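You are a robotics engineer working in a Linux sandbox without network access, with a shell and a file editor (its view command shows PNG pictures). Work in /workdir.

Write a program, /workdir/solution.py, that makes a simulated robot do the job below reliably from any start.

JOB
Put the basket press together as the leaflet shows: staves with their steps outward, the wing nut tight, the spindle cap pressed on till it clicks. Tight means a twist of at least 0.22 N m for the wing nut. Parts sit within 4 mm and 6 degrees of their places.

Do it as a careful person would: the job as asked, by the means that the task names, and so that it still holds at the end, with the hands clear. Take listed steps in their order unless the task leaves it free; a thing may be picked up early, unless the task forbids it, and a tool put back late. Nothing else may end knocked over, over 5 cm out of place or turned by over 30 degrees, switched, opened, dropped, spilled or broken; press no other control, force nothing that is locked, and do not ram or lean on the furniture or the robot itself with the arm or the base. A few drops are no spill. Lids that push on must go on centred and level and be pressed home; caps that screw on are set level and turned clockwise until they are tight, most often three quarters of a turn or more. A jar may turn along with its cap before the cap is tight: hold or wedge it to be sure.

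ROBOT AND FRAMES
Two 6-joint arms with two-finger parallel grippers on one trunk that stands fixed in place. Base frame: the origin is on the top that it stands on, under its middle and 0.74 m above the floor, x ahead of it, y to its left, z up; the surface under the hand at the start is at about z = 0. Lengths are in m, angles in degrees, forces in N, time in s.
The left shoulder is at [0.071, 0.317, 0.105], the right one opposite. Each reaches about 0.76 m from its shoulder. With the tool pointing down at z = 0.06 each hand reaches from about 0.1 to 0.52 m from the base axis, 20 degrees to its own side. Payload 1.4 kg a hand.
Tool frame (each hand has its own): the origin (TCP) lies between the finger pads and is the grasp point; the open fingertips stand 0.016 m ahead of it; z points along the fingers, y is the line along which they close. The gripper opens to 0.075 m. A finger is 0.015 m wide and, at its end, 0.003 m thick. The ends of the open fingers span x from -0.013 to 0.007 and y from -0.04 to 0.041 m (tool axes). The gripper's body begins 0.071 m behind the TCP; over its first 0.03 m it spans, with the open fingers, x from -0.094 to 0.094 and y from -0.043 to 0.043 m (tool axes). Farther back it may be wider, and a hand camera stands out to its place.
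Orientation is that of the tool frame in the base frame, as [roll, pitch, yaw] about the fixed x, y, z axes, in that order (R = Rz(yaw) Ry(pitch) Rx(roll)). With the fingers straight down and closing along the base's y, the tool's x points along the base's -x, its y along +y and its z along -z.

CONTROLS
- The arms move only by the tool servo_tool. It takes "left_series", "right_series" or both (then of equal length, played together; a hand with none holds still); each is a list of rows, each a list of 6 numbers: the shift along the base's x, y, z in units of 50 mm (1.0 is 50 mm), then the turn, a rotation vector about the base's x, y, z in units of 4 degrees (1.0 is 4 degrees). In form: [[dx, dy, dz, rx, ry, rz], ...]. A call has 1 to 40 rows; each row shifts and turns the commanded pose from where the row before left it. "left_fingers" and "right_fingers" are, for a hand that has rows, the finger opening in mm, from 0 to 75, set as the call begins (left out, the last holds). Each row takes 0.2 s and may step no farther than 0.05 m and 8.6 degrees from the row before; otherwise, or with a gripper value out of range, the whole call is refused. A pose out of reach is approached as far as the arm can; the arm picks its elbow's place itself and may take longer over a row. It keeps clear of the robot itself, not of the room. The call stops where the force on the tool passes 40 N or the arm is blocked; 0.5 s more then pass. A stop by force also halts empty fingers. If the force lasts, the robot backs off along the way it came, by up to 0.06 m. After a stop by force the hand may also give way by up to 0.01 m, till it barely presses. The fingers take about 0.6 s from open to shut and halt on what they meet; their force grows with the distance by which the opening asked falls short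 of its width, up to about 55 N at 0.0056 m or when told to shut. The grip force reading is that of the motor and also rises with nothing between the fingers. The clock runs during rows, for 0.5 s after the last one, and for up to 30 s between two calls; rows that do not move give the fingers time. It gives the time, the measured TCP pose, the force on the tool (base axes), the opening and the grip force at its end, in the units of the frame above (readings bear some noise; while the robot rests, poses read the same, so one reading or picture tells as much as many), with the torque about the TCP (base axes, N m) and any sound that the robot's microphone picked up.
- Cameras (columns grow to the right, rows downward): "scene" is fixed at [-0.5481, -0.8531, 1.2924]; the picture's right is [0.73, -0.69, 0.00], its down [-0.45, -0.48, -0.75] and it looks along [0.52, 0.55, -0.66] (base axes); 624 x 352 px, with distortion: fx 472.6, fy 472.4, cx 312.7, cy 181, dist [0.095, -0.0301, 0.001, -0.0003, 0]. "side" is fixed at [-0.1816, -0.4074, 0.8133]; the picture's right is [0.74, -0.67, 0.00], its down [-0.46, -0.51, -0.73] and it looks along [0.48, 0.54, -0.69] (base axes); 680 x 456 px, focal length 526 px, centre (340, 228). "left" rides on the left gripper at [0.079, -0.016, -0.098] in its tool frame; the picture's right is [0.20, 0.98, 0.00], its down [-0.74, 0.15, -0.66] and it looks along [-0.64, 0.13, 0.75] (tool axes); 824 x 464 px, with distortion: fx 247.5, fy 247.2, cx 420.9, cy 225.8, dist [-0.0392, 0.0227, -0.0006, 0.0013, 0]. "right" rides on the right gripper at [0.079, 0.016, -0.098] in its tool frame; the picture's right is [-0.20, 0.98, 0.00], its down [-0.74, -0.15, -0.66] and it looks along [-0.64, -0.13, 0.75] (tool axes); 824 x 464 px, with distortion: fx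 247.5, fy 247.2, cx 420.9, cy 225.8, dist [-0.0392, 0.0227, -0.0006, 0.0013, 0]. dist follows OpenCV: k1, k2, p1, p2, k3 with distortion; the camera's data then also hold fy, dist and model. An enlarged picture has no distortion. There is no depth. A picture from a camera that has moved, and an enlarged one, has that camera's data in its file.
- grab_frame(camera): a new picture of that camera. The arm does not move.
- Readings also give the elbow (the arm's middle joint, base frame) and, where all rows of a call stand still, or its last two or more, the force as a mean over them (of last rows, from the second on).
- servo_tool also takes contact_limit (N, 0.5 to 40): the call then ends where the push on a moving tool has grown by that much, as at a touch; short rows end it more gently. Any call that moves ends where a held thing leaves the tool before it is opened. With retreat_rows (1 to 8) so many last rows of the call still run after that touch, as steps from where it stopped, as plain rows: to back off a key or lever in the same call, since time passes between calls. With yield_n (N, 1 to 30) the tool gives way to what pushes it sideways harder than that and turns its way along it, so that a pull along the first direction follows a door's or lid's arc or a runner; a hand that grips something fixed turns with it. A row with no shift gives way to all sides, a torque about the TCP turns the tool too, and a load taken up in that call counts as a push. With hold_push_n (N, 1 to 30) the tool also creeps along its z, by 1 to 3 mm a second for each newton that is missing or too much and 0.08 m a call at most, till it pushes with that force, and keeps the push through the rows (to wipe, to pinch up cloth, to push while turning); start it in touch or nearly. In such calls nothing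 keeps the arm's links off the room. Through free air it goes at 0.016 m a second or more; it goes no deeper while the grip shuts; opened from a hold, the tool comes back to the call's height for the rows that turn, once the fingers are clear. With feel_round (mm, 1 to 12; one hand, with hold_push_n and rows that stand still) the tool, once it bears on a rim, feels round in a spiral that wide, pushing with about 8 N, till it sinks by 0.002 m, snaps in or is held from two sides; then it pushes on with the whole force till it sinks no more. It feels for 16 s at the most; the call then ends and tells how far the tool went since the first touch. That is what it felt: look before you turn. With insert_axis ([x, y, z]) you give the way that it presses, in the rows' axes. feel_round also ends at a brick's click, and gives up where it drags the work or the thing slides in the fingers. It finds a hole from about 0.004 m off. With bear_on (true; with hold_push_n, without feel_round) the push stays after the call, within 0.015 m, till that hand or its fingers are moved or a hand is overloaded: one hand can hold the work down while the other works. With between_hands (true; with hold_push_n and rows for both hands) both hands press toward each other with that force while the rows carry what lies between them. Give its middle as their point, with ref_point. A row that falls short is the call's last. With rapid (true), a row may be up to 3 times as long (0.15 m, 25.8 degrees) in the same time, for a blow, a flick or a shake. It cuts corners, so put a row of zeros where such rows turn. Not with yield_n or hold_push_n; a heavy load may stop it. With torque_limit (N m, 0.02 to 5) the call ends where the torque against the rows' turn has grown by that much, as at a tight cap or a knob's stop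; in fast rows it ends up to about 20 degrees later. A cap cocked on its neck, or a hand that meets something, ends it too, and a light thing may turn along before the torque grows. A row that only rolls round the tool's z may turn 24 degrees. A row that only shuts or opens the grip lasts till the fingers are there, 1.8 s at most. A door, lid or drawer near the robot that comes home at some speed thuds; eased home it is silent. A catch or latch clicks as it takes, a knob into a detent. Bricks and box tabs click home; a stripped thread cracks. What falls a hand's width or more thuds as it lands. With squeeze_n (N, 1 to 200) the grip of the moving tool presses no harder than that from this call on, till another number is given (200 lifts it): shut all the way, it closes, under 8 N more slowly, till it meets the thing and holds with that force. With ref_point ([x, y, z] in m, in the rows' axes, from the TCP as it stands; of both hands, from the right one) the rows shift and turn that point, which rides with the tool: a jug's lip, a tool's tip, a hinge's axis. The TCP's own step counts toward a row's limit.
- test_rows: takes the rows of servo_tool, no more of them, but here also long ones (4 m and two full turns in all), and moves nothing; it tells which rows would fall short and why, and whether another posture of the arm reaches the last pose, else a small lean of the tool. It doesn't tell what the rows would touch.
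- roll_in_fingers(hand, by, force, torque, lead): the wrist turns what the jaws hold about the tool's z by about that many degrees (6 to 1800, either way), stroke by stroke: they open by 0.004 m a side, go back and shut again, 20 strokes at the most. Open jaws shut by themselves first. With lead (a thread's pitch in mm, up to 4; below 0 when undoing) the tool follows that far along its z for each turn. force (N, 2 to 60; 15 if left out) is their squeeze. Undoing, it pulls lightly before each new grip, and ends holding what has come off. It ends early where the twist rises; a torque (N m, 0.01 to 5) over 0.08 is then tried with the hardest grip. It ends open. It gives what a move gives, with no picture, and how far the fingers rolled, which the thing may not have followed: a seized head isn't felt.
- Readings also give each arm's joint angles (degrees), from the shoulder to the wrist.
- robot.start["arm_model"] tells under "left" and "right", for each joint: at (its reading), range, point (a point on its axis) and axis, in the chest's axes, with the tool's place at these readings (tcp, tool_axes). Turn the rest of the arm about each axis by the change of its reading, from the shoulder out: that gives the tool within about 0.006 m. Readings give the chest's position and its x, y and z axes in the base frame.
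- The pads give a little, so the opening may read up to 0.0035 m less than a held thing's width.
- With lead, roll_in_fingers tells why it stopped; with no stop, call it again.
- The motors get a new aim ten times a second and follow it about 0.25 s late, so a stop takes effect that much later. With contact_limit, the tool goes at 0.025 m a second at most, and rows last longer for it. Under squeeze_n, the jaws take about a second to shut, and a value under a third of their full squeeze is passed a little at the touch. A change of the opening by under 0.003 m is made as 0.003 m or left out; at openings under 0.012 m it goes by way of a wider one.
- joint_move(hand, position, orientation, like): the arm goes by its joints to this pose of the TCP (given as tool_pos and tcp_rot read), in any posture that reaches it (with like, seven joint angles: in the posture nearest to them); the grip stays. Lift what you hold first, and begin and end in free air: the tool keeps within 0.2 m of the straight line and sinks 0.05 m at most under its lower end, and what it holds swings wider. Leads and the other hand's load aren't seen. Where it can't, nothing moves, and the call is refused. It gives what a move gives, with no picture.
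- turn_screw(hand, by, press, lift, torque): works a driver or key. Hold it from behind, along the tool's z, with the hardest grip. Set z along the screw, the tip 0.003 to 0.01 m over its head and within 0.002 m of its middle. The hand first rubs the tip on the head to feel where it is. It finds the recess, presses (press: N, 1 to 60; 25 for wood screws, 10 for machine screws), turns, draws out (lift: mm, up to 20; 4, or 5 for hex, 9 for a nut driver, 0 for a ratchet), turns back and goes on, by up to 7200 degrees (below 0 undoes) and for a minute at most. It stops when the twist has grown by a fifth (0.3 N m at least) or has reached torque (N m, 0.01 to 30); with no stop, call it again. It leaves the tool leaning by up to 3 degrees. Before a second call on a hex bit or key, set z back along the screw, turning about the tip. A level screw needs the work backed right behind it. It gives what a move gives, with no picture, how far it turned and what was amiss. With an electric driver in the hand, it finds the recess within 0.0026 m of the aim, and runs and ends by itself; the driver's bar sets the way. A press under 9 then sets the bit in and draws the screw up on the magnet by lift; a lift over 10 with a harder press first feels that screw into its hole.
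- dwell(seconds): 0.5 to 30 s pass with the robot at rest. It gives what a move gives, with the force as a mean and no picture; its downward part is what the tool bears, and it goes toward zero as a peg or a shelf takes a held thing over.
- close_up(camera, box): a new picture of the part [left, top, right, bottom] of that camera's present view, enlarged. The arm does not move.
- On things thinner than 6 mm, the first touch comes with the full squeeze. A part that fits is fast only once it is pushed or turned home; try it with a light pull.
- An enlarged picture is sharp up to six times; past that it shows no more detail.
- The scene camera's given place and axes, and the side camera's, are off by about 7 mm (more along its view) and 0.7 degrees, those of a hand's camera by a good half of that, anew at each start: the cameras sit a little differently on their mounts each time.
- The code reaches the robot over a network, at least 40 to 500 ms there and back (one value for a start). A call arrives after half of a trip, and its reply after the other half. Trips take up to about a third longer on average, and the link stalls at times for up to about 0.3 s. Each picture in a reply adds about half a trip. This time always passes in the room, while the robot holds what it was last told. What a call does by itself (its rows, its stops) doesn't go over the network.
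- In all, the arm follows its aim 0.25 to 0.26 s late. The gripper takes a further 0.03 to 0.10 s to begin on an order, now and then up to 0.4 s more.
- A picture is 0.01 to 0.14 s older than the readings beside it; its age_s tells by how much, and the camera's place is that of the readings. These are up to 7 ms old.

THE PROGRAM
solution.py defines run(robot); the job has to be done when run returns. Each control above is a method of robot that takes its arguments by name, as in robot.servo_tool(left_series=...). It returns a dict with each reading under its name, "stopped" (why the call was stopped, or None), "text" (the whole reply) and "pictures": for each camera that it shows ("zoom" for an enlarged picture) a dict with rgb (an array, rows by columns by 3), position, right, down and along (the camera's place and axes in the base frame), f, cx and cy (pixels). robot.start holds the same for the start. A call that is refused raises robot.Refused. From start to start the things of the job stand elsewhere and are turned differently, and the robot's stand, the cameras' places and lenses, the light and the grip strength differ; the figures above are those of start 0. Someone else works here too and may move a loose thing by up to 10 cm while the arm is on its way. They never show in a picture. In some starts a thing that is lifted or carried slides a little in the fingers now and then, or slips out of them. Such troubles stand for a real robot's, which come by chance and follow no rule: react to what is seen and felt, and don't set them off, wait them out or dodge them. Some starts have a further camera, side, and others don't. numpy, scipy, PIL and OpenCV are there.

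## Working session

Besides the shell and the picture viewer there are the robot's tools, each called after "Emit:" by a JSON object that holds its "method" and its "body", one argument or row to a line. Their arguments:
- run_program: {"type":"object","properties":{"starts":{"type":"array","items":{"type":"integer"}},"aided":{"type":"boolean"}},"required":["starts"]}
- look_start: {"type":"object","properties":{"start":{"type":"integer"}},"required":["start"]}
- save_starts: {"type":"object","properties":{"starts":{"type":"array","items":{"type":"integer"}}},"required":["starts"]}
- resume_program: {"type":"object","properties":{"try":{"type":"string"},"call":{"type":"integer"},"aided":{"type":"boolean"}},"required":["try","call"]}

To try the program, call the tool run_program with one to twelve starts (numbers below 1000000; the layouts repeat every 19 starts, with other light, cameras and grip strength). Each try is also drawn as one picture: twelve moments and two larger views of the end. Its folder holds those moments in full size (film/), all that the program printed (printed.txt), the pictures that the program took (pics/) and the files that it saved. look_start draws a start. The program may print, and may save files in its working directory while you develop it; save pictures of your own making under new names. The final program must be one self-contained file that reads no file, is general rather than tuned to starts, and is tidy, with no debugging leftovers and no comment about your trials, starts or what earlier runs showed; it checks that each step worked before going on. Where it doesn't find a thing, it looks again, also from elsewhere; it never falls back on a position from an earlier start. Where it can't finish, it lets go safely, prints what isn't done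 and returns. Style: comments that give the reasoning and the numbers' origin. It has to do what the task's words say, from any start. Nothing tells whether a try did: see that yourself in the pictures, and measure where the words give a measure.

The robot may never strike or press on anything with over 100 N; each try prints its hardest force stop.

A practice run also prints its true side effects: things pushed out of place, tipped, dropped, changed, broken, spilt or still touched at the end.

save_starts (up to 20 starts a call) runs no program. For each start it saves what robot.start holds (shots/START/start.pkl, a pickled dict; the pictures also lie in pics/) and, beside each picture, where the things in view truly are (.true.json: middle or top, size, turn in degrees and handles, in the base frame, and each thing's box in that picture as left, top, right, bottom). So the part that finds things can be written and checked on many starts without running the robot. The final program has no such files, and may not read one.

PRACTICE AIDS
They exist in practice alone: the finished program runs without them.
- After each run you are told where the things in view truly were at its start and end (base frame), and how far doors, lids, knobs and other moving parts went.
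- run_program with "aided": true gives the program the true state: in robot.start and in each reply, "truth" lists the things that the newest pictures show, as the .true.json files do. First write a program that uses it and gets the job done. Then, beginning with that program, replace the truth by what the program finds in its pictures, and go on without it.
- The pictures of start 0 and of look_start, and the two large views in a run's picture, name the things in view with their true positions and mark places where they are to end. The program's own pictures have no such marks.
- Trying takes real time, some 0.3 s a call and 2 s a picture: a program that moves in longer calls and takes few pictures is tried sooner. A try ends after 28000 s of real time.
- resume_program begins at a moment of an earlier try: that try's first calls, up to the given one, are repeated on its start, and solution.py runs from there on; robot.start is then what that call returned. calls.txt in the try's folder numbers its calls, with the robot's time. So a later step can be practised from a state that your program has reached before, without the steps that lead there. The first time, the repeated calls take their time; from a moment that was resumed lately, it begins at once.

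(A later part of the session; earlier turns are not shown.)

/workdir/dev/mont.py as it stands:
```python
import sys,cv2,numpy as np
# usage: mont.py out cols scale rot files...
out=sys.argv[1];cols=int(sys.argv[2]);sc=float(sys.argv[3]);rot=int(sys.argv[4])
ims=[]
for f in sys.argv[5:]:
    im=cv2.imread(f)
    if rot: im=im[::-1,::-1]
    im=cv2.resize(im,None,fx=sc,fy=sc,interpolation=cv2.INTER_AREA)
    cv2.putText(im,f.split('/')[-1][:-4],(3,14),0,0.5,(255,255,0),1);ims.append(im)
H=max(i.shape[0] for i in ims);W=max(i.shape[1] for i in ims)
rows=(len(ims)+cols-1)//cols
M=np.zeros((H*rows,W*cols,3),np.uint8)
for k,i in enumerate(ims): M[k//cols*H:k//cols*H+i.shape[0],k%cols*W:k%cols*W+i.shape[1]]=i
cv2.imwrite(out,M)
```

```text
                                                                                                                                                                                                                                                                                                                                                                                                                                                                                                                                                                                                                                                                                                                                                                                                                                                                                                                                                                                                                                                                                                                                                                                                                                                                                                                                                                                                                                                                                                                                                                                                                                                                                                                       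                                                                                                                                                                                                                                                                                                                                                                                                                                                                                                              1076s cpu 161 ['404:and can take the stave to its seat', '412:and can take the stave to its seat', '420:and can take the stave to its seat', '428:and can take the stave to its seat', '436:and can take the stave to its seat', '444:and can take the stave to its seat', '452:and can take the stave to its seat', '460:and can take the stave to its seat']

start 15: the program ran to its end; ended at 2697 s after 1163 calls; force stops 0; side effects: none; picture: runs/037_start15/film.png
truly, at the start (base frame, m): drain plate middle [0.187, -0.114, 0.011], turned -87.0 degrees; beech stave middle [0.371, 0.512, 0.053], turned 94.0 degrees; beech stave middle [0.375, 0.45, 0.053], turned 94.0 degrees; beech stave middle [0.379, 0.389, 0.053], turned 94.0 degrees; beech stave middle [0.383, 0.326, 0.053], turned 94.0 degrees; beech stave middle [0.448, 0.517, 0.053], turned -86.0 degrees; beech stave middle [0.451, 0.455, 0.054], turned -86.0 degrees; beech stave middle [0.455, 0.393, 0.054], turned -86.0 degrees; beech stave middle [0.461, 0.331, 0.053], turned -86.0 degrees; wide hoop middle [0.171, 0.041, 0.007], turned -87.0 degrees; narrow hoop middle [0.397, -0.065, 0.007], turned -81.0 degrees; press plate middle [0.448, -0.26, 0.044], turned -84.0 degrees; thrust collar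 middle [0.15, 0.195, 0.005], turned -117.0 degrees; wing nut middle [0.317, 0.445, 0.013], turned -90.0 degrees; spindle cap middle [0.174, 0.422, 0.011], turned -97.0 degrees; tea light middle [0.41, -0.59, 0.028], turned 114.0 degrees
truly, at the end (base frame, m): drain plate middle [0.35, 0.15, 0.047], turned 86.0 degrees; beech stave middle [0.387, 0.187, 0.083], turned -45.0 degrees; beech stave middle [0.402, 0.15, 0.084], turned -90.0 degrees; beech stave middle [0.35, 0.202, 0.083], turned 0.0 degrees; beech stave middle [0.313, 0.187, 0.083], turned 45.0 degrees; beech stave middle [0.387, 0.113, 0.084], turned -135.0 degrees; beech stave middle [0.313, 0.113, 0.084], turned 135.0 degrees; beech stave middle [0.298, 0.15, 0.083], turned 90.0 degrees; beech stave middle [0.35, 0.098, 0.084], turned 180.0 degrees; wide hoop middle [0.35, 0.15, 0.075], turned -90.0 degrees; narrow hoop middle [0.35, 0.15, 0.111], turned -90.0 degrees; press plate middle [0.35, 0.151, 0.102], turned -9.0 degrees; thrust collar middle [0.35, 0.149, 0.151], turned -173.0 degrees; wing nut middle [0.35, 0.15, 0.169], turned 149.0 degrees; spindle cap middle [0.35, 0.15, 0.189], turned 112.0 degrees; stave holder middle [0.414, 0.422, 0.01], turned -86.0 degrees
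                                                                                                                                                                                                                                                                                                                                                                                                                                                                                                                                                                                                                                                                                                                                                                                                                                                                                                                                                                                                                                                                                                                                                                                                                                                                                                                                                                                                                                                                                                                                                                                                                                                                                                                                                                                                                                                                                                                                                                                                                                                                                                                                                                                                                                                                                                                                                                                                            2697s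 cpu 277 ['418:wide hoop is not where it was', '496:left arm cannot reach along its path', '497:left arm cannot reach along its path', '498:left arm cannot reach along its path']

start 16: the program ran to its end; ended at 2118 s after 939 calls; force stops 0; side effects: none; picture: runs/037_start16/film.png
truly, at the start (base frame, m): drain plate middle [0.237, -0.165, 0.011], turned -112.0 degrees; beech stave middle [0.403, 0.535, 0.053], turned 75.0 degrees; beech stave middle [0.387, 0.475, 0.053], turned 75.0 degrees; beech stave middle [0.371, 0.415, 0.053], turned 75.0 degrees; beech stave middle [0.355, 0.355, 0.053], turned 75.0 degrees; beech stave middle [0.477, 0.516, 0.053], turned -105.0 degrees; beech stave middle [0.461, 0.456, 0.053], turned -105.0 degrees; beech stave middle [0.445, 0.396, 0.053], turned -105.0 degrees; beech stave middle [0.43, 0.336, 0.053], turned -105.0 degrees; wide hoop middle [0.171, 0.014, 0.007], turned -116.0 degrees; narrow hoop middle [0.424, -0.016, 0.007], turned -91.0 degrees; press plate middle [0.466, -0.198, 0.044], turned -89.0 degrees; thrust collar middle [0.275, 0.33, 0.005], turned -117.0 degrees; wing nut middle [0.151, 0.315, 0.013], turned -59.0 degrees; spindle cap middle [0.215, 0.526, 0.011], turned -102.0 degrees; tea light middle [0.41, -0.59, 0.028], turned 114.0 degrees
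truly, at the end (base frame, m): drain plate middle [0.35, 0.15, 0.047], turned -36.0 degrees; beech stave middle [0.386, 0.186, 0.084], turned -45.0 degrees; beech stave middle [0.35, 0.202, 0.084], turned -1.0 degrees; beech stave middle [0.313, 0.187, 0.084], turned 45.0 degrees; beech stave middle [0.402, 0.15, 0.084], turned -89.0 degrees; beech stave middle [0.387, 0.113, 0.083], turned -135.0 degrees; beech stave middle [0.35, 0.097, 0.083], turned -180.0 degrees; beech stave middle [0.313, 0.113, 0.083], turned 135.0 degrees; beech stave middle [0.298, 0.15, 0.083], turned 90.0 degrees; wide hoop middle [0.35, 0.149, 0.075], turned -90.0 degrees; narrow hoop middle [0.349, 0.149, 0.111], turned -90.0 degrees; press plate middle [0.35, 0.15, 0.102], turned -73.0 degrees; thrust collar middle [0.35, 0.151, 0.151], turned -119.0 degrees; wing nut middle [0.35, 0.15, 0.172], turned -73.0 degrees; spindle cap middle [0.215, 0.526, 0.011], turned -102.0 degrees; stave holder middle [0.415, 0.436, 0.01], turned -105.0 degrees
                                                                                                                                                                                                                                                                                                                                                                                                                                                                                                                                                                                                                                                                                                                                                                                                                                                                                                                                                                                                                                                                                                                                                                                                                                                                                                                                                                                                           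                                                                                                                                                                                                                                                                                                                                                                                                                                                                                                                                                                                                                                                                                                                                                                                                                                                                                                                      2118s cpu 205 ['937:wing nut is not on the spindle', '939:and can circle the wing nut', '939:and can circle the wing nut', '939:and can circle the wing nut', '939:and can circle the wing nut', '939:and can circle the wing nut', '939:id not work in 6 rounds']

start 17: the program ran to its end; ended at 199 s after 142 calls; force stops 0; side effects: none; picture: runs/037_start17/film.png
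truly, at the start (base frame, m): drain plate middle [0.312, -0.225, 0.011], turned -94.0 degrees; beech stave middle [0.313, 0.491, 0.053], turned 108.0 degrees; beech stave middle [0.333, 0.432, 0.053], turned 108.0 degrees; beech stave middle [0.352, 0.373, 0.053], turned 108.0 degrees; beech stave middle [0.371, 0.314, 0.053], turned 108.0 degrees; beech stave middle [0.386, 0.515, 0.053], turned -72.0 degrees; beech stave middle [0.406, 0.456, 0.053], turned -72.0 degrees; beech stave middle [0.425, 0.397, 0.053], turned -72.0 degrees; beech stave middle [0.444, 0.338, 0.053], turned -72.0 degrees; wide hoop middle [0.174, -0.004, 0.007], turned -107.0 degrees; narrow hoop middle [0.418, -0.001, 0.007], turned -72.0 degrees; press plate middle [0.454, -0.246, 0.044], turned -90.0 degrees; thrust collar middle [0.143, 0.227, 0.005], turned -56.0 degrees; wing nut middle [0.25, 0.431, 0.013], turned -103.0 degrees; spindle cap middle [0.199, 0.503, 0.011], turned -98.0 degrees; stave holder middle [0.379, 0.415, 0.01], turned -72.0 degrees
truly, at the end (base frame, m): drain plate middle [0.312, -0.225, 0.011], turned -94.0 degrees; beech stave middle [0.313, 0.491, 0.053], turned 108.0 degrees; beech stave middle [0.333, 0.432, 0.053], turned 108.0 degrees; beech stave middle [0.352, 0.373, 0.053], turned 108.0 degrees; beech stave middle [0.371, 0.314, 0.053], turned 108.0 degrees; beech stave middle [0.386, 0.515, 0.053], turned -72.0 degrees; beech stave middle [0.406, 0.456, 0.053], turned -72.0 degrees; beech stave middle [0.425, 0.397, 0.053], turned -72.0 degrees; beech stave middle [0.444, 0.338, 0.053], turned -72.0 degrees; wide hoop middle [0.174, -0.004, 0.007], turned -107.0 degrees; narrow hoop middle [0.418, -0.001, 0.007], turned -72.0 degrees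; press plate middle [0.454, -0.246, 0.044], turned -90.0 degrees; thrust collar middle [0.143, 0.227, 0.005], turned -56.0 degrees; wing nut middle [0.25, 0.431, 0.013], turned -103.0 degrees; spindle cap middle [0.199, 0.503, 0.011], turned -98.0 degrees; stave holder middle [0.379, 0.415, 0.01], turned -72.0 degrees
                                                                                                                                                                                                                                                                                                                                                                                                                                                                                                                                                                                                                                                                                                                                                                                                                                                                                                                                                                                                                                                                                                                                                                                                                                                                                                                                                                                                                                                                                                                                                                                                                                                                                                                                                                                                                                                                                                                                                                                                                                                                                                                                                               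                                                                                                                                                                                                                                                                                                                                                                        199s cpu 31 ['140:right camera does not make out the press']

start 18: the program ran to its end; ended at 2390 s after 1085 calls; force stops 0; side effects: none; picture: runs/037_start18/film.png
truly, at the start (base frame, m): drain plate middle [0.33, -0.231, 0.011], turned -73.0 degrees; beech stave middle [0.395, 0.472, 0.053], turned 88.0 degrees; beech stave middle [0.393, 0.41, 0.053], turned 88.0 degrees; beech stave middle [0.39, 0.348, 0.053], turned 88.0 degrees; beech stave middle [0.388, 0.286, 0.053], turned 88.0 degrees; beech stave middle [0.472, 0.469, 0.053], turned -92.0 degrees; beech stave middle [0.469, 0.407, 0.053], turned -92.0 degrees; beech stave middle [0.467, 0.345, 0.053], turned -92.0 degrees; beech stave middle [0.465, 0.283, 0.053], turned -92.0 degrees; wide hoop middle [0.229, 0.024, 0.007], turned -92.0 degrees; narrow hoop middle [0.403, -0.039, 0.007], turned -109.0 degrees; press plate middle [0.471, -0.235, 0.044], turned -107.0 degrees; thrust collar middle [0.325, 0.302, 0.005], turned -62.0 degrees; wing nut middle [0.33, 0.461, 0.013], turned -122.0 degrees; spindle cap middle [0.163, 0.405, 0.011], turned -56.0 degrees; tea light middle [0.41, -0.59, 0.028], turned 114.0 degrees
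truly, at the end (base frame, m): drain plate middle [0.35, 0.15, 0.047], turned 3.0 degrees; beech stave middle [0.35, 0.203, 0.083], turned 0.0 degrees; beech stave middle [0.387, 0.187, 0.083], turned -45.0 degrees; beech stave middle [0.402, 0.15, 0.083], turned -90.0 degrees; beech stave middle [0.314, 0.114, 0.084], turned 135.0 degrees; beech stave middle [0.298, 0.15, 0.084], turned 90.0 degrees; beech stave middle [0.35, 0.099, 0.084], turned 180.0 degrees; beech stave middle [0.387, 0.114, 0.084], turned -135.0 degrees; beech stave middle [0.313, 0.187, 0.083], turned 45.0 degrees; wide hoop middle [0.35, 0.151, 0.075], turned -89.0 degrees; narrow hoop middle [0.351, 0.152, 0.111], turned -89.0 degrees; press plate middle [0.35, 0.15, 0.102], turned -31.0 degrees; thrust collar middle [0.35, 0.15, 0.151], turned -61.0 degrees; wing nut middle [0.35, 0.15, 0.169], turned 150.0 degrees; spindle cap middle [0.35, 0.15, 0.189], turned 154.0 degrees; tea light middle [0.31, -0.59, 0.028], turned 153.0 degrees
                                                                                                                                                                                                                                                                                                                                                                                                                                                                                                                                                                                                                                                                                                                                                                                                                                                                                                                                                                                                                                                                                                                                                                                                                                                                                                                                                                                                                        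                                                                                                                                                                                                                                                                                                                                                                                                                                                                                                                                                                                                                                                                                                                                                                                                                                                                                                                                                                                                                                                                                                                                                           2390s cpu 201 []
```

```bash
cd /workdir; ls runs | tail -14; for s in 12 0; do echo "== $s"; grep -n "saved spindlecap" -A9 runs/037_start$s/printed.txt | cut -c1-200 | head -30; done; echo == 11; grep -n "plan stave\|TROUBLE" runs/037_start11/printed.txt | head -12 | cut -c1-200; echo == 16; tail -42 runs/037_start16/printed.txt | cut -c1-200 | head -30; grep -c leant runs/037_*/printed.txt
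```

```text
035_start5
036_start5
037_start0
037_start1
037_start10
037_start11
037_start12
037_start15
037_start16
037_start17
037_start18
037_start3
037_start7
037_start9
== 12
446:saved spindlecap 1121
447-  [1121] TROUBLE no hand can take the spindle cap to its seat
448-Beginning again, since no hand can take the spindle cap to its seat
449:saved spindlecap 1123
450- view 0 left [142.5  334.14 256.6 ]
451-  spot spindle cap 0.56 144 [237.3  536.76  10.19] -32 180 True
452-  [1127] TROUBLE no hand can take the spindle cap to its seat
453-Beginning again, since no hand can take the spindle cap to its seat
454:saved spindlecap 1129
455- view 0 left [121.79 380.81 257.23]
456-  spot spindle cap 0.59 141 [239.94 538.45  10.28] 58 180 True
457-  [1133] TROUBLE no hand can take the spindle cap to its seat
458-Beginning again, since no hand can take the spindle cap to its seat
459:saved spindlecap 1135
460- view 0 left [100.09 426.18 260.93]
461-  spot spindle cap 0.62 138 [237.65 537.94   9.96] 155 180 True
462-  [1139] TROUBLE no hand can take the spindle cap to its seat
463-Beginning again, since no hand can take the spindle cap to its seat
464:saved spindlecap 1141
465- view 0 left [331.4  358.37 236.1 ]
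466-  spot spindle cap 0.54 142 [240.53 536.34   9.99] 175 180 True
467-  [1145] TROUBLE no hand can take the spindle cap to its seat
468-Beginning again, since no hand can take the spindle cap to its seat
469:saved spindlecap 1147
470- view 0 left [166.11 373.67 268.28]
471-  spot spindle cap 0.63 138 [238.8  536.48  10.11] 57 180 True
472-  [1151] TROUBLE no hand can take the spindle cap to its seat
473-Beginning again, since no hand can take the spindle cap to its seat
474:saved spindlecap 1153
475- view 0 left [214.3  333.56 264.26]
== 0
463:saved spindlecap 1086
464-[1086 2424s] plan spindle cap left lean 30 strain 1.0 drop 0 yaws 72 -22  cpu 209
465-  inspect spindle cap 0.12 152 [11.26  3.26  0.08  0.02  0.09 -0.  ]
466-  [1089] TROUBLE the spindle cap is not where it was
467-Beginning again, since the spindle cap is not where it was
468:saved spindlecap 1091
469- view 0 left [247.84 322.43 285.35]
470-  spot spindle cap 0.49 117 [262.69 445.99   9.67] -137 180 True
471-  [1095] TROUBLE no hand can take the spindle cap to its seat
472-Beginning again, since no hand can take the spindle cap to its seat
473:saved spindlecap 1097
474- view 0 left [214.68 329.33 277.33]
475-  spot spindle cap 0.51 117 [261.57 446.66  10.03] 67 180 True
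476-  [1101] TROUBLE no hand can take the spindle cap to its seat
477-Beginning again, since no hand can take the spindle cap to its seat
478:saved spindlecap 1103
479- view 0 left [170.18 267.14 241.99]
480-  spot spindle cap 0.55 141 [262.96 446.98   9.99] -125 180 True
481-  [1107] TROUBLE no hand can take the spindle cap to its seat
482-Beginning again, since no hand can take the spindle cap to its seat
483:saved spindlecap 1109
484- view 0 left [183.09 316.17 287.57]
485-  spot spindle cap 0.57 117 [263.61 449.38   9.8 ] 124 180 True
486-  [1113] TROUBLE no hand can take the spindle cap to its seat
487-Beginning again, since no hand can take the spindle cap to its seat
488:saved spindlecap 1115
489- view 0 left [229.52 311.76 297.72]
490-  spot spindle cap 0.53 117 [262.75 447.74   9.84] -152 180 True
491-  [1119] TROUBLE no hand can take the spindle cap to its seat
492-Beginning again, since no hand can take the spindle cap to its seat
== 11
51:[147 339s] plan stave left lean 36 strain 0.8 drop 0 yaws -177 90  cpu 100
73:[179 421s] plan stave left lean 36 strain 0.9 drop 0 yaws 3 -90  cpu 107
93:[213 508s] plan stave left lean 20 strain 1.3 drop 0 yaws -177 45  cpu 112
109:[239 571s] plan stave left lean 36 strain 1.2 drop 0 yaws -177 135  cpu 117
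125:[265 633s] plan stave left lean 20 strain 1.5 drop 0 yaws -177 -180  cpu 121
147:[296 709s] plan stave left lean 36 strain 2.0 drop 0 yaws 3 -135  cpu 128
166:[330 800s] plan stave left lean 45 strain 6.3 drop 0 yaws 3 3 STAGE [471.21 480.87   6.84] tilt 1 cpu 132
193:[371 902s] plan stave left lean 36 strain 1.7 drop 0 yaws 4 -45  cpu 138
215:  [404] TROUBLE no hand can take the stave to its seat
219:  [412] TROUBLE no hand can take the stave to its seat
223:  [420] TROUBLE no hand can take the stave to its seat
227:  [428] TROUBLE no hand can take the stave to its seat
== 16
  wind 93 [0.01 0.08 0.05 0.07 0.   0.05 0.05 0.05 0.08 0.06] 57.3
  inspect wing nut 0.62 195 [ 4.5   3.35 -1.11 -0.   -0.18  1.58]
  wind 92 [0.04 0.04 0.04 0.04 0.1  0.06 0.03 0.02 0.02 0.06] 23.4
  inspect wing nut 0.6 286 [-1.69 -1.33  0.02  0.41 -0.25  1.66]
  wind 92 [ 0.02  0.04  0.06  0.05  0.03  0.01 -0.01  0.02  0.05  0.01] 57.3
  inspect wing nut 0.63 195 [ 1.95  0.87 -1.1  -0.18  0.27  1.46]
  wind 91 [ 0.09  0.06  0.07  0.01 -0.01  0.04  0.08  0.03  0.05  0.  ] 23.4
  inspect wing nut 0.5 284 [-4.37 -2.76  0.55 -0.16  0.17  3.58]
  wind 94 [0.06 0.09 0.08 0.01 0.04 0.   0.09 0.06 0.03 0.06] 57.3
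  inspect wing nut 0.61 200 [ 3.62  2.57 -0.97  0.12 -0.26  1.54]
  wind 92 [0.06 0.05 0.03 0.05 0.04 0.03 0.06 0.05 0.07 0.05] 23.4
  inspect wing nut 0.48 342 [-27.52  -7.55   2.96  10.09   0.61 151.53]
  wind 62 [ 0.01 -0.04  0.03  0.    0.02 -0.04 -0.02] 0.0
  inspect wing nut 0.45 354 [ 7.41  3.55 -0.7   2.31 -2.87 59.  ]
  wind 59 [ 0.01  0.03  0.04  0.02 -0.01 -0.01] 0.0
  inspect wing nut 0.43 250 [-6.79  0.75 -0.28 -0.51  2.05 -7.5 ]
  wind 83 [ 0.01  0.08 -0.    0.03  0.    0.02  0.01  0.01 -0.02] 0.0
  inspect wing nut 0.5 333 [ 17.22  -0.3   -1.03   7.98  -0.31 156.38]
  wind 67 [ 0.05 -0.    0.05  0.05  0.1   0.08  0.05] 56.9
  inspect wing nut 0.45 316 [-6.81  2.21 -0.25 -0.53  3.82 34.76]
  wind 35 [0.05 0.07 0.14 0.11] 7.0
  inspect wing nut 0.36 232 [-3.6   5.12 -0.52 -0.84  0.8   2.06]
  [937] TROUBLE the wing nut is not on the spindle
Beginning again, since the wing nut is not on the spindle
saved screw 939
  [939] TROUBLE no hand can circle the wing nut
Beginning again, since no hand can circle the wing nut
saved screw 939
  [939] TROUBLE no hand can circle the wing nut
Beginning again, since no hand can circle the wing nut
runs/037_start0/printed.txt:0
runs/037_start1/printed.txt:0
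runs/037_start10/printed.txt:0
runs/037_start11/printed.txt:0
runs/037_start12/printed.txt:0
runs/037_start15/printed.txt:0
runs/037_start16/printed.txt:0
runs/037_start17/printed.txt:0
runs/037_start18/printed.txt:0
runs/037_start3/printed.txt:0
runs/037_start7/printed.txt:0
runs/037_start9/printed.txt:0
```

```bash
cd /workdir; cut -c1-200 runs/037_start17/printed.txt | head; awk '{print $1,$4}' runs/037_start17/calls.txt | tail -100 | tr '\n' ' '; ls runs/037_start17/*.jpg | wc -l; ls runs/037_start17/*.jpg | tail -40 | xargs -n1 basename | tr '\n' ' '
```

```text
  [140] TROUBLE the right camera does not make out the press
Stopping, since the right camera does not make out the press. Not done: fitting the drain plate, fitting the staves, fitting the wide hoop, fitting the narrow hoop, fitting the press plate, fitting th
                                                                                                                                                                                                        
43 servo_tool 44 close_up 45 servo_tool 46 close_up 47 test_rows 48 servo_tool 49 servo_tool 50 close_up 51 servo_tool 52 close_up 53 test_rows 54 servo_tool 55 servo_tool 56 close_up 57 servo_tool 58 close_up 59 test_rows 60 servo_tool 61 servo_tool 62 close_up 63 servo_tool 64 close_up 65 test_rows 66 servo_tool 67 servo_tool 68 close_up 69 servo_tool 70 close_up 71 test_rows 72 servo_tool 73 servo_tool 74 close_up 75 servo_tool 76 close_up 77 test_rows 78 servo_tool 79 servo_tool 80 close_up 81 servo_tool 82 close_up 83 test_rows 84 servo_tool 85 servo_tool 86 close_up 87 servo_tool 88 close_up 89 test_rows 90 servo_tool 91 servo_tool 92 close_up 93 servo_tool 94 close_up 95 test_rows 96 servo_tool 97 servo_tool 98 close_up 99 servo_tool 100 close_up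 101 test_rows 102 servo_tool 103 servo_tool 104 close_up 105 servo_tool 106 close_up 107 test_rows 108 servo_tool 109 servo_tool 110 close_up 111 servo_tool 112 close_up 113 test_rows 114 servo_tool 115 servo_tool 116 close_up 117 servo_tool 118 close_up 119 test_rows 120 servo_tool 121 servo_tool 122 close_up 123 servo_tool 124 close_up 125 test_rows 126 servo_tool 127 servo_tool 128 close_up 129 servo_tool 130 close_up 131 close_up 132 test_rows 133 servo_tool 134 close_up 135 test_rows 136 servo_tool 137 close_up 138 test_rows 139 servo_tool 140 close_up 141 test_rows 142 servo_tool 47
v0023_008.jpg v0026_009.jpg v0029_010.jpg v0032_011.jpg v0035_012.jpg v0038_013.jpg v0046_014.jpg v0046_015.jpg v0052_016.jpg v0052_017.jpg v0058_018.jpg v0058_019.jpg v0064_020.jpg v0064_021.jpg v0070_022.jpg v0070_023.jpg v0076_024.jpg v0076_025.jpg v0082_026.jpg v0082_027.jpg v0088_028.jpg v0088_029.jpg v0094_030.jpg v0094_031.jpg v0100_032.jpg v0100_033.jpg v0106_034.jpg v0106_035.jpg v0112_036.jpg v0112_037.jpg v0118_038.jpg v0118_039.jpg v0124_040.jpg v0124_041.jpg v0130_042.jpg v0130_043.jpg v0131_044.jpg v0134_045.jpg v0137_046.jpg v0140_047.jpg 
```

```bash
cd /workdir/dev; R=../runs/037_start17; python3 mont.py ../pics/m.png 2 1 0 $R/v0046_014.jpg $R/v0046_015.jpg $R/v0070_022.jpg $R/v0070_023.jpg $R/v0130_042.jpg $R/v0130_043.jpg; R=../runs/037_start12;  python3 mont.py ../pics/m2.png 2 .8 0 $(ls $R/v1127* $R/v1133* $R/v1139* | head -4) $(grep -l xxxx /dev/null); grep -n "spot spindle cap" $R/printed.txt | head -3; R=../runs/037_start16; ls $R/v09[0-3]* | xargs -n1 basename | tr '\n' ' '
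```

```text
25:  spot spindle cap 0.29 153 [417.15 281.49  10.56] 0 0 False
37:  spot spindle cap 0.61 122 [238.74 536.28   9.88] 25 180 True
451:  spot spindle cap 0.56 144 [237.3  536.76  10.19] -32 180 True
v0912_231.jpg v0912_232.jpg v0925_233.jpg v0925_234.jpg v0937_235.jpg v0937_236.jpg 
```

View /workdir/pics/m.png

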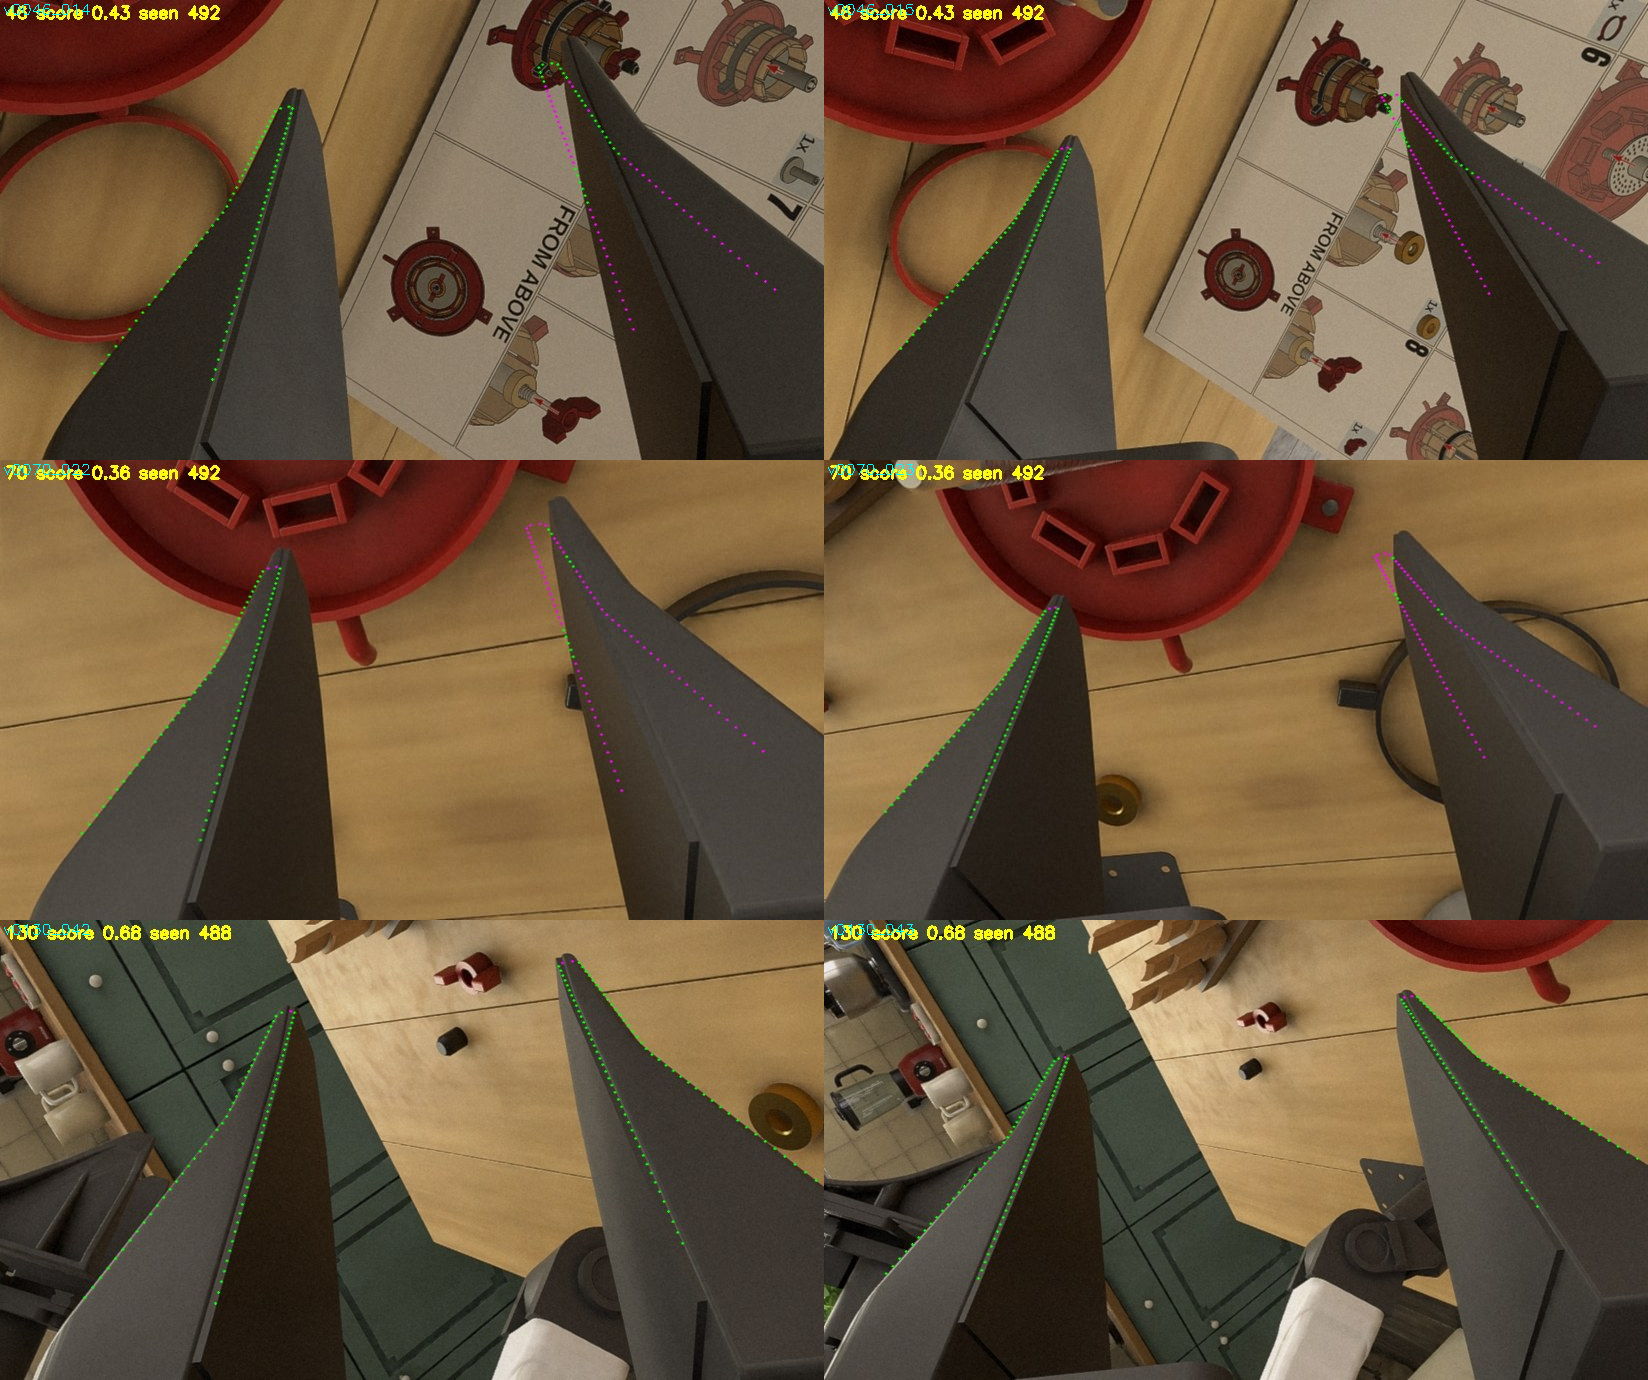

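View /workdir/pics/m2.png

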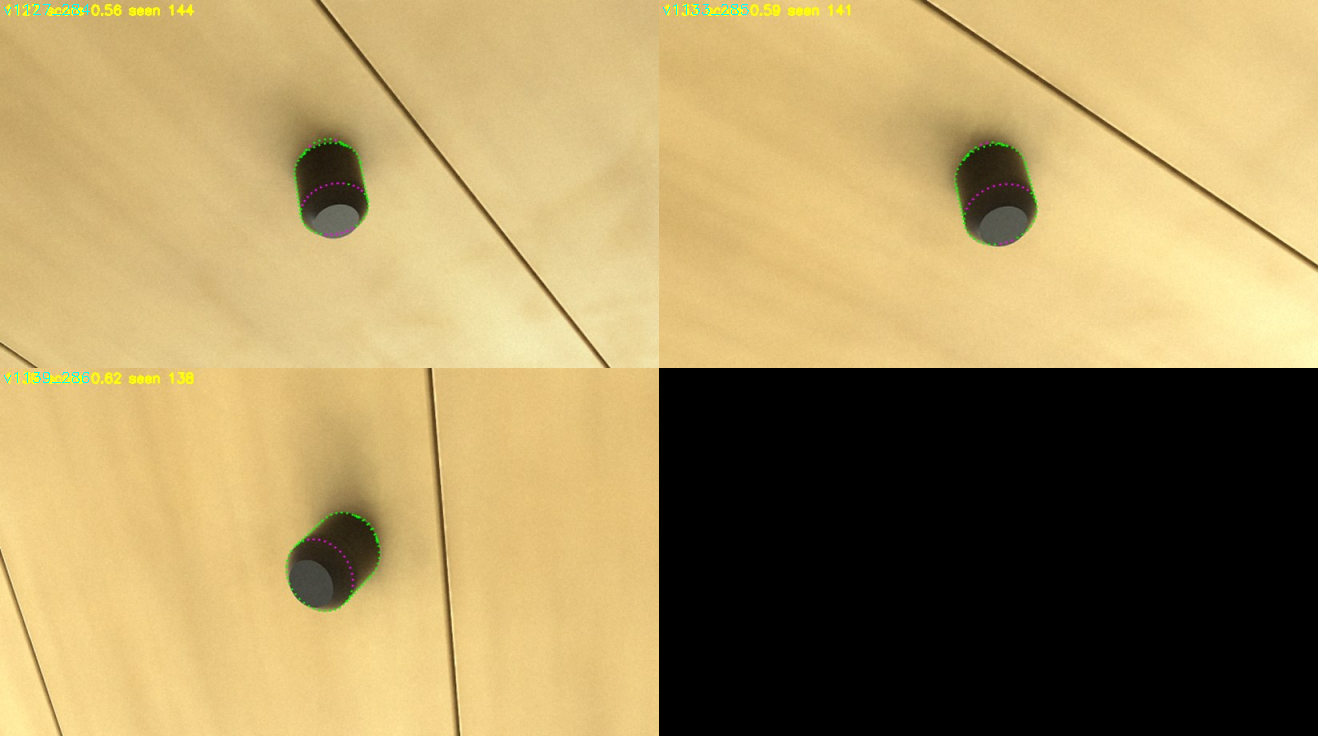

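```bash
cd /workdir/dev; R=../runs/037_start16; ls $R/v08[3-9]* | xargs -n1 basename | tr '\n' ' '; python3 mont.py ../pics/m.png 2 .9 0 $(ls $R/v08[3-7]* | tail -6); grep -n "TROUBLE" -B22 -A6 ../runs/037_start15/printed.txt | sed -n 30,75p | cut -c1-220;  grep -n "TROUBLE" -B8 ../runs/037_start12/printed.txt | head -40 | cut -c1-220; grep -n "TROUBLE" -B3 -A6 ../runs/037_start3/printed.txt | cut -c1-200
```

```text
v0832_221.jpg v0832_222.jpg v0849_223.jpg v0849_224.jpg v0865_225.jpg v0865_226.jpg v0881_227.jpg v0881_228.jpg v0896_229.jpg v0896_230.jpg --
256-  dab [0. 0.] [-4.29 -5.77 -8.21 -1.34  0.51  0.19] [1.  0.4 1.3]
257-  down 91.8 [-0.93 -1.55  2.04  0.28 -0.42  0.22] [ 0.1 -0.3 -1.6]
258-  dab [0. 0.] [-2.63 -2.71 -3.16 -0.4  -0.05  0.39] [ 0.1 -0.3  0.9]
259-  dab [1.3 0. ] [-0.75 -3.2  -2.95 -0.68  0.05 -0.04] [0.  0.1 0.5]
260-  dab [0.65 1.13] [-2.08 -1.85 -2.52 -0.59 -0.09  0.21] [1.1 0.1 1. ]
261-  dab [-0.65  1.13] [-1.18 -3.93 -9.69 -1.37 -0.07 -0.4 ] [ 0.2  1.4 -0.1]
262-  down 100.2 [-2.16 -2.11 -0.28 -0.09 -0.25  0.07] [ 1.3 -0.2 -1.8]
263-  dab [0. 0.] [-0.36 -5.06 -8.35 -1.19 -0.34 -0.5 ] [ 1.1  2.2 -0.9]
264-  down 109.6 [-1.61 -1.6   1.21  0.1  -0.33 -0.01] [-0.1  0.3 -1.8]
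265-  dab [0. 0.] [ 0.04 -4.96 -7.14 -1.08 -0.23 -0.34] [-0.5  0.4 -0.8]
266-  down 116.2 [-2.69 -1.07  1.47  0.29 -0.48  0.25] [ 1.   0.3 -0.3]
267-  dab [0. 0.] [-1.   -4.44 -7.41 -0.91 -0.51 -0.24] [ 0.9  0.9 -1.8]
268-  down 122.9 [-1.59 -2.37  3.23  0.1  -0.46 -0.16] [ 0.4 -0.5 -1.9]
269-  dab [0. 0.] [-0.05 -4.48 -6.13 -0.99 -0.24 -0.24] [ 0.5  0.5 -1.6]
270-  down 125.4 [-0.95 -1.37  2.42  0.1  -0.33  0.09] [ 0.3 -0.2 -2.5]
271-  left 2.0
272-  inspect wide hoop 0.56 405 [ 0.02 -1.56  0.98 -0.07 -0.34 55.2 ]
273-  released wide hoop [ 0.02 -1.56  0.98 -0.07 -0.34 55.2 ]
274-saved widehoop 484
275-[484 1213s] plan wide hoop left lean 35 strain 6.2 drop 0 yaws -35 -30 STAGE [ 300. -210.    0.] tilt 0 cpu 153
276-  inspect wide hoop 0.64 628 [ -1.34   1.9    0.27  -0.24  -0.07 124.48]
277-  gripped wide hoop 11.1 [-0.12  0.17  0.74  0.02 -0.03  0.23]
278:  [496] TROUBLE the left arm cannot reach along its path
279-Beginning again, since the left arm cannot reach along its path
280:  [497] TROUBLE the left arm cannot reach along its path
281:  [498] TROUBLE the left arm cannot reach along its path
282-  [499] stopped: stopped in row 3 (left hand): the force on the tool changed by as much as was asked; the commanded pose now lies on the row's line, as far along as the tool got
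283-saved widehoop 503
284-  on press wide hoop 0.61 321 [353.82 151.66  68.09]
285-saved narrowhoop 533
286-[533 1269s] plan narrow hoop right lean 40 strain 1.1 drop 0 yaws 99 90  cpu 210
287-  inspect narrow hoop 0.64 1118 [ 0.02 -0.22  1.07 -0.32 -0.32  0.65]
34- view 8 left [304.26 450.44 252.18]
35- view 9 right [371.75 -84.82 316.15]
36- view 10 left [216.25 381.73 261.54]
37-  spot spindle cap 0.61 122 [238.74 536.28   9.88] 25 180 True
38-saved drainplate 140
39-[140 274s] plan drain plate left lean -38 strain 4.0 drop 10 yaws 48 -157  cpu 113
40-  inspect drain plate 0.55 316 [-0.7  -1.86 -4.43  0.28  0.31  0.  ]
41-  gripped drain plate 40.0 [-1.25  1.5  -6.39  0.83  0.64  0.09]
42:  [152] TROUBLE the fingers did not close on the drain plate: something holds it back
--
355-  inspect thrust collar 0.73 165 [ 1.15  0.28  0.01  0.06  0.02 -0.  ]
356-  released thrust collar [ 1.15  0.28  0.01  0.06  0.02 -0.  ]
357-saved thrustcollar 648
358-saved wingnut 648
359-[648 1481s] plan wing nut left lean 35 strain 0.9 drop 0 yaws 82 -30  cpu 191
360-  inspect wing nut 0.54 356 [-0.81 -0.26  0.81 -1.02 -0.34  0.49]
361-  gripped wing nut 23.4 [ 0.94 -0.09  0.93  0.13 -0.07 -0.22]
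362-  [665] stopped: stopped in row 8 (left hand): the held thing left the tool; the commanded pose is now the measured one
363:  [665] TROUBLE the wing nut slipped in the fingers
--
439-  inspect wing nut 0.49 296 [ 3.7   6.27  0.04 -0.37 -0.95 54.71]
440-  inspect wing nut 0.5 332 [ -3.93  -6.39   0.5    0.08  -0.01 -25.65]
441-  gripped wing nut 57.2 [-0.26 -0.31  0.58 -0.29 -0.13 -0.09]
442-  wind 4 [0.28 0.35 0.55] 57.2
443-  inspect wing nut 0.61 297 [-3.73 -4.26 -0.15 -0.29  0.45  8.81]
444-  released wing nut [-3.73 -4.26 -0.15 -0.29  0.45  8.81]
445-  nut True [ -5.46  -5.2  157.3   -0.46   0.3  -40.17]
446-saved spindlecap 1121
447:  [1121] TROUBLE no hand can take the spindle cap to its seat
448-Beginning again, since no hand can take the spindle cap to its seat
449-saved spindlecap 1123
450- view 0 left [142.5  334.14 256.6 ]
451-  spot spindle cap 0.56 144 [237.3  536.76  10.19] -32 180 True
452:  [1127] TROUBLE no hand can take the spindle cap to its seat
453-Beginning again, since no hand can take the spindle cap to its seat
454-saved spindlecap 1129
455- view 0 left [121.79 380.81 257.23]
456-  spot spindle cap 0.59 141 [239.94 538.45  10.28] 58 180 True
457:  [1133] TROUBLE no hand can take the spindle cap to its seat
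458-Beginning again, since no hand can take the spindle cap to its seat
378-saved wingnut 653
379-[653 1687s] plan wing nut left lean -25 strain 6.4 drop 0 yaws -87 180 STAGE [240.  -0.   0.] tilt 0 cpu 149
380-  inspect wing nut 0.61 273 [-1.09  1.59  0.92  0.65 -0.35  0.46]
381:  [657] TROUBLE the left arm cannot get down to the wing nut
382-Beginning again, since the left arm cannot get down to the wing nut
383-saved wingnut 659
384-[659 1701s] plan wing nut left lean -25 strain 6.6 drop 0 yaws 94 60 STAGE [ 240. -120.    0.] tilt 0 cpu 153
385-  inspect wing nut 0.62 304 [ 0.07 -1.53  0.54 -1.32  0.03 -0.87]
386-  gripped wing nut 24.0 [-0.4   0.1   0.07 -0.14  0.11 -0.2 ]
387-  load 0.55 [-0.86  0.49 -0.43 -0.64 -0.05  1.24] 0.64 [-0.78  0.24 -0.64 -1.26 -0.08  2.23]
```

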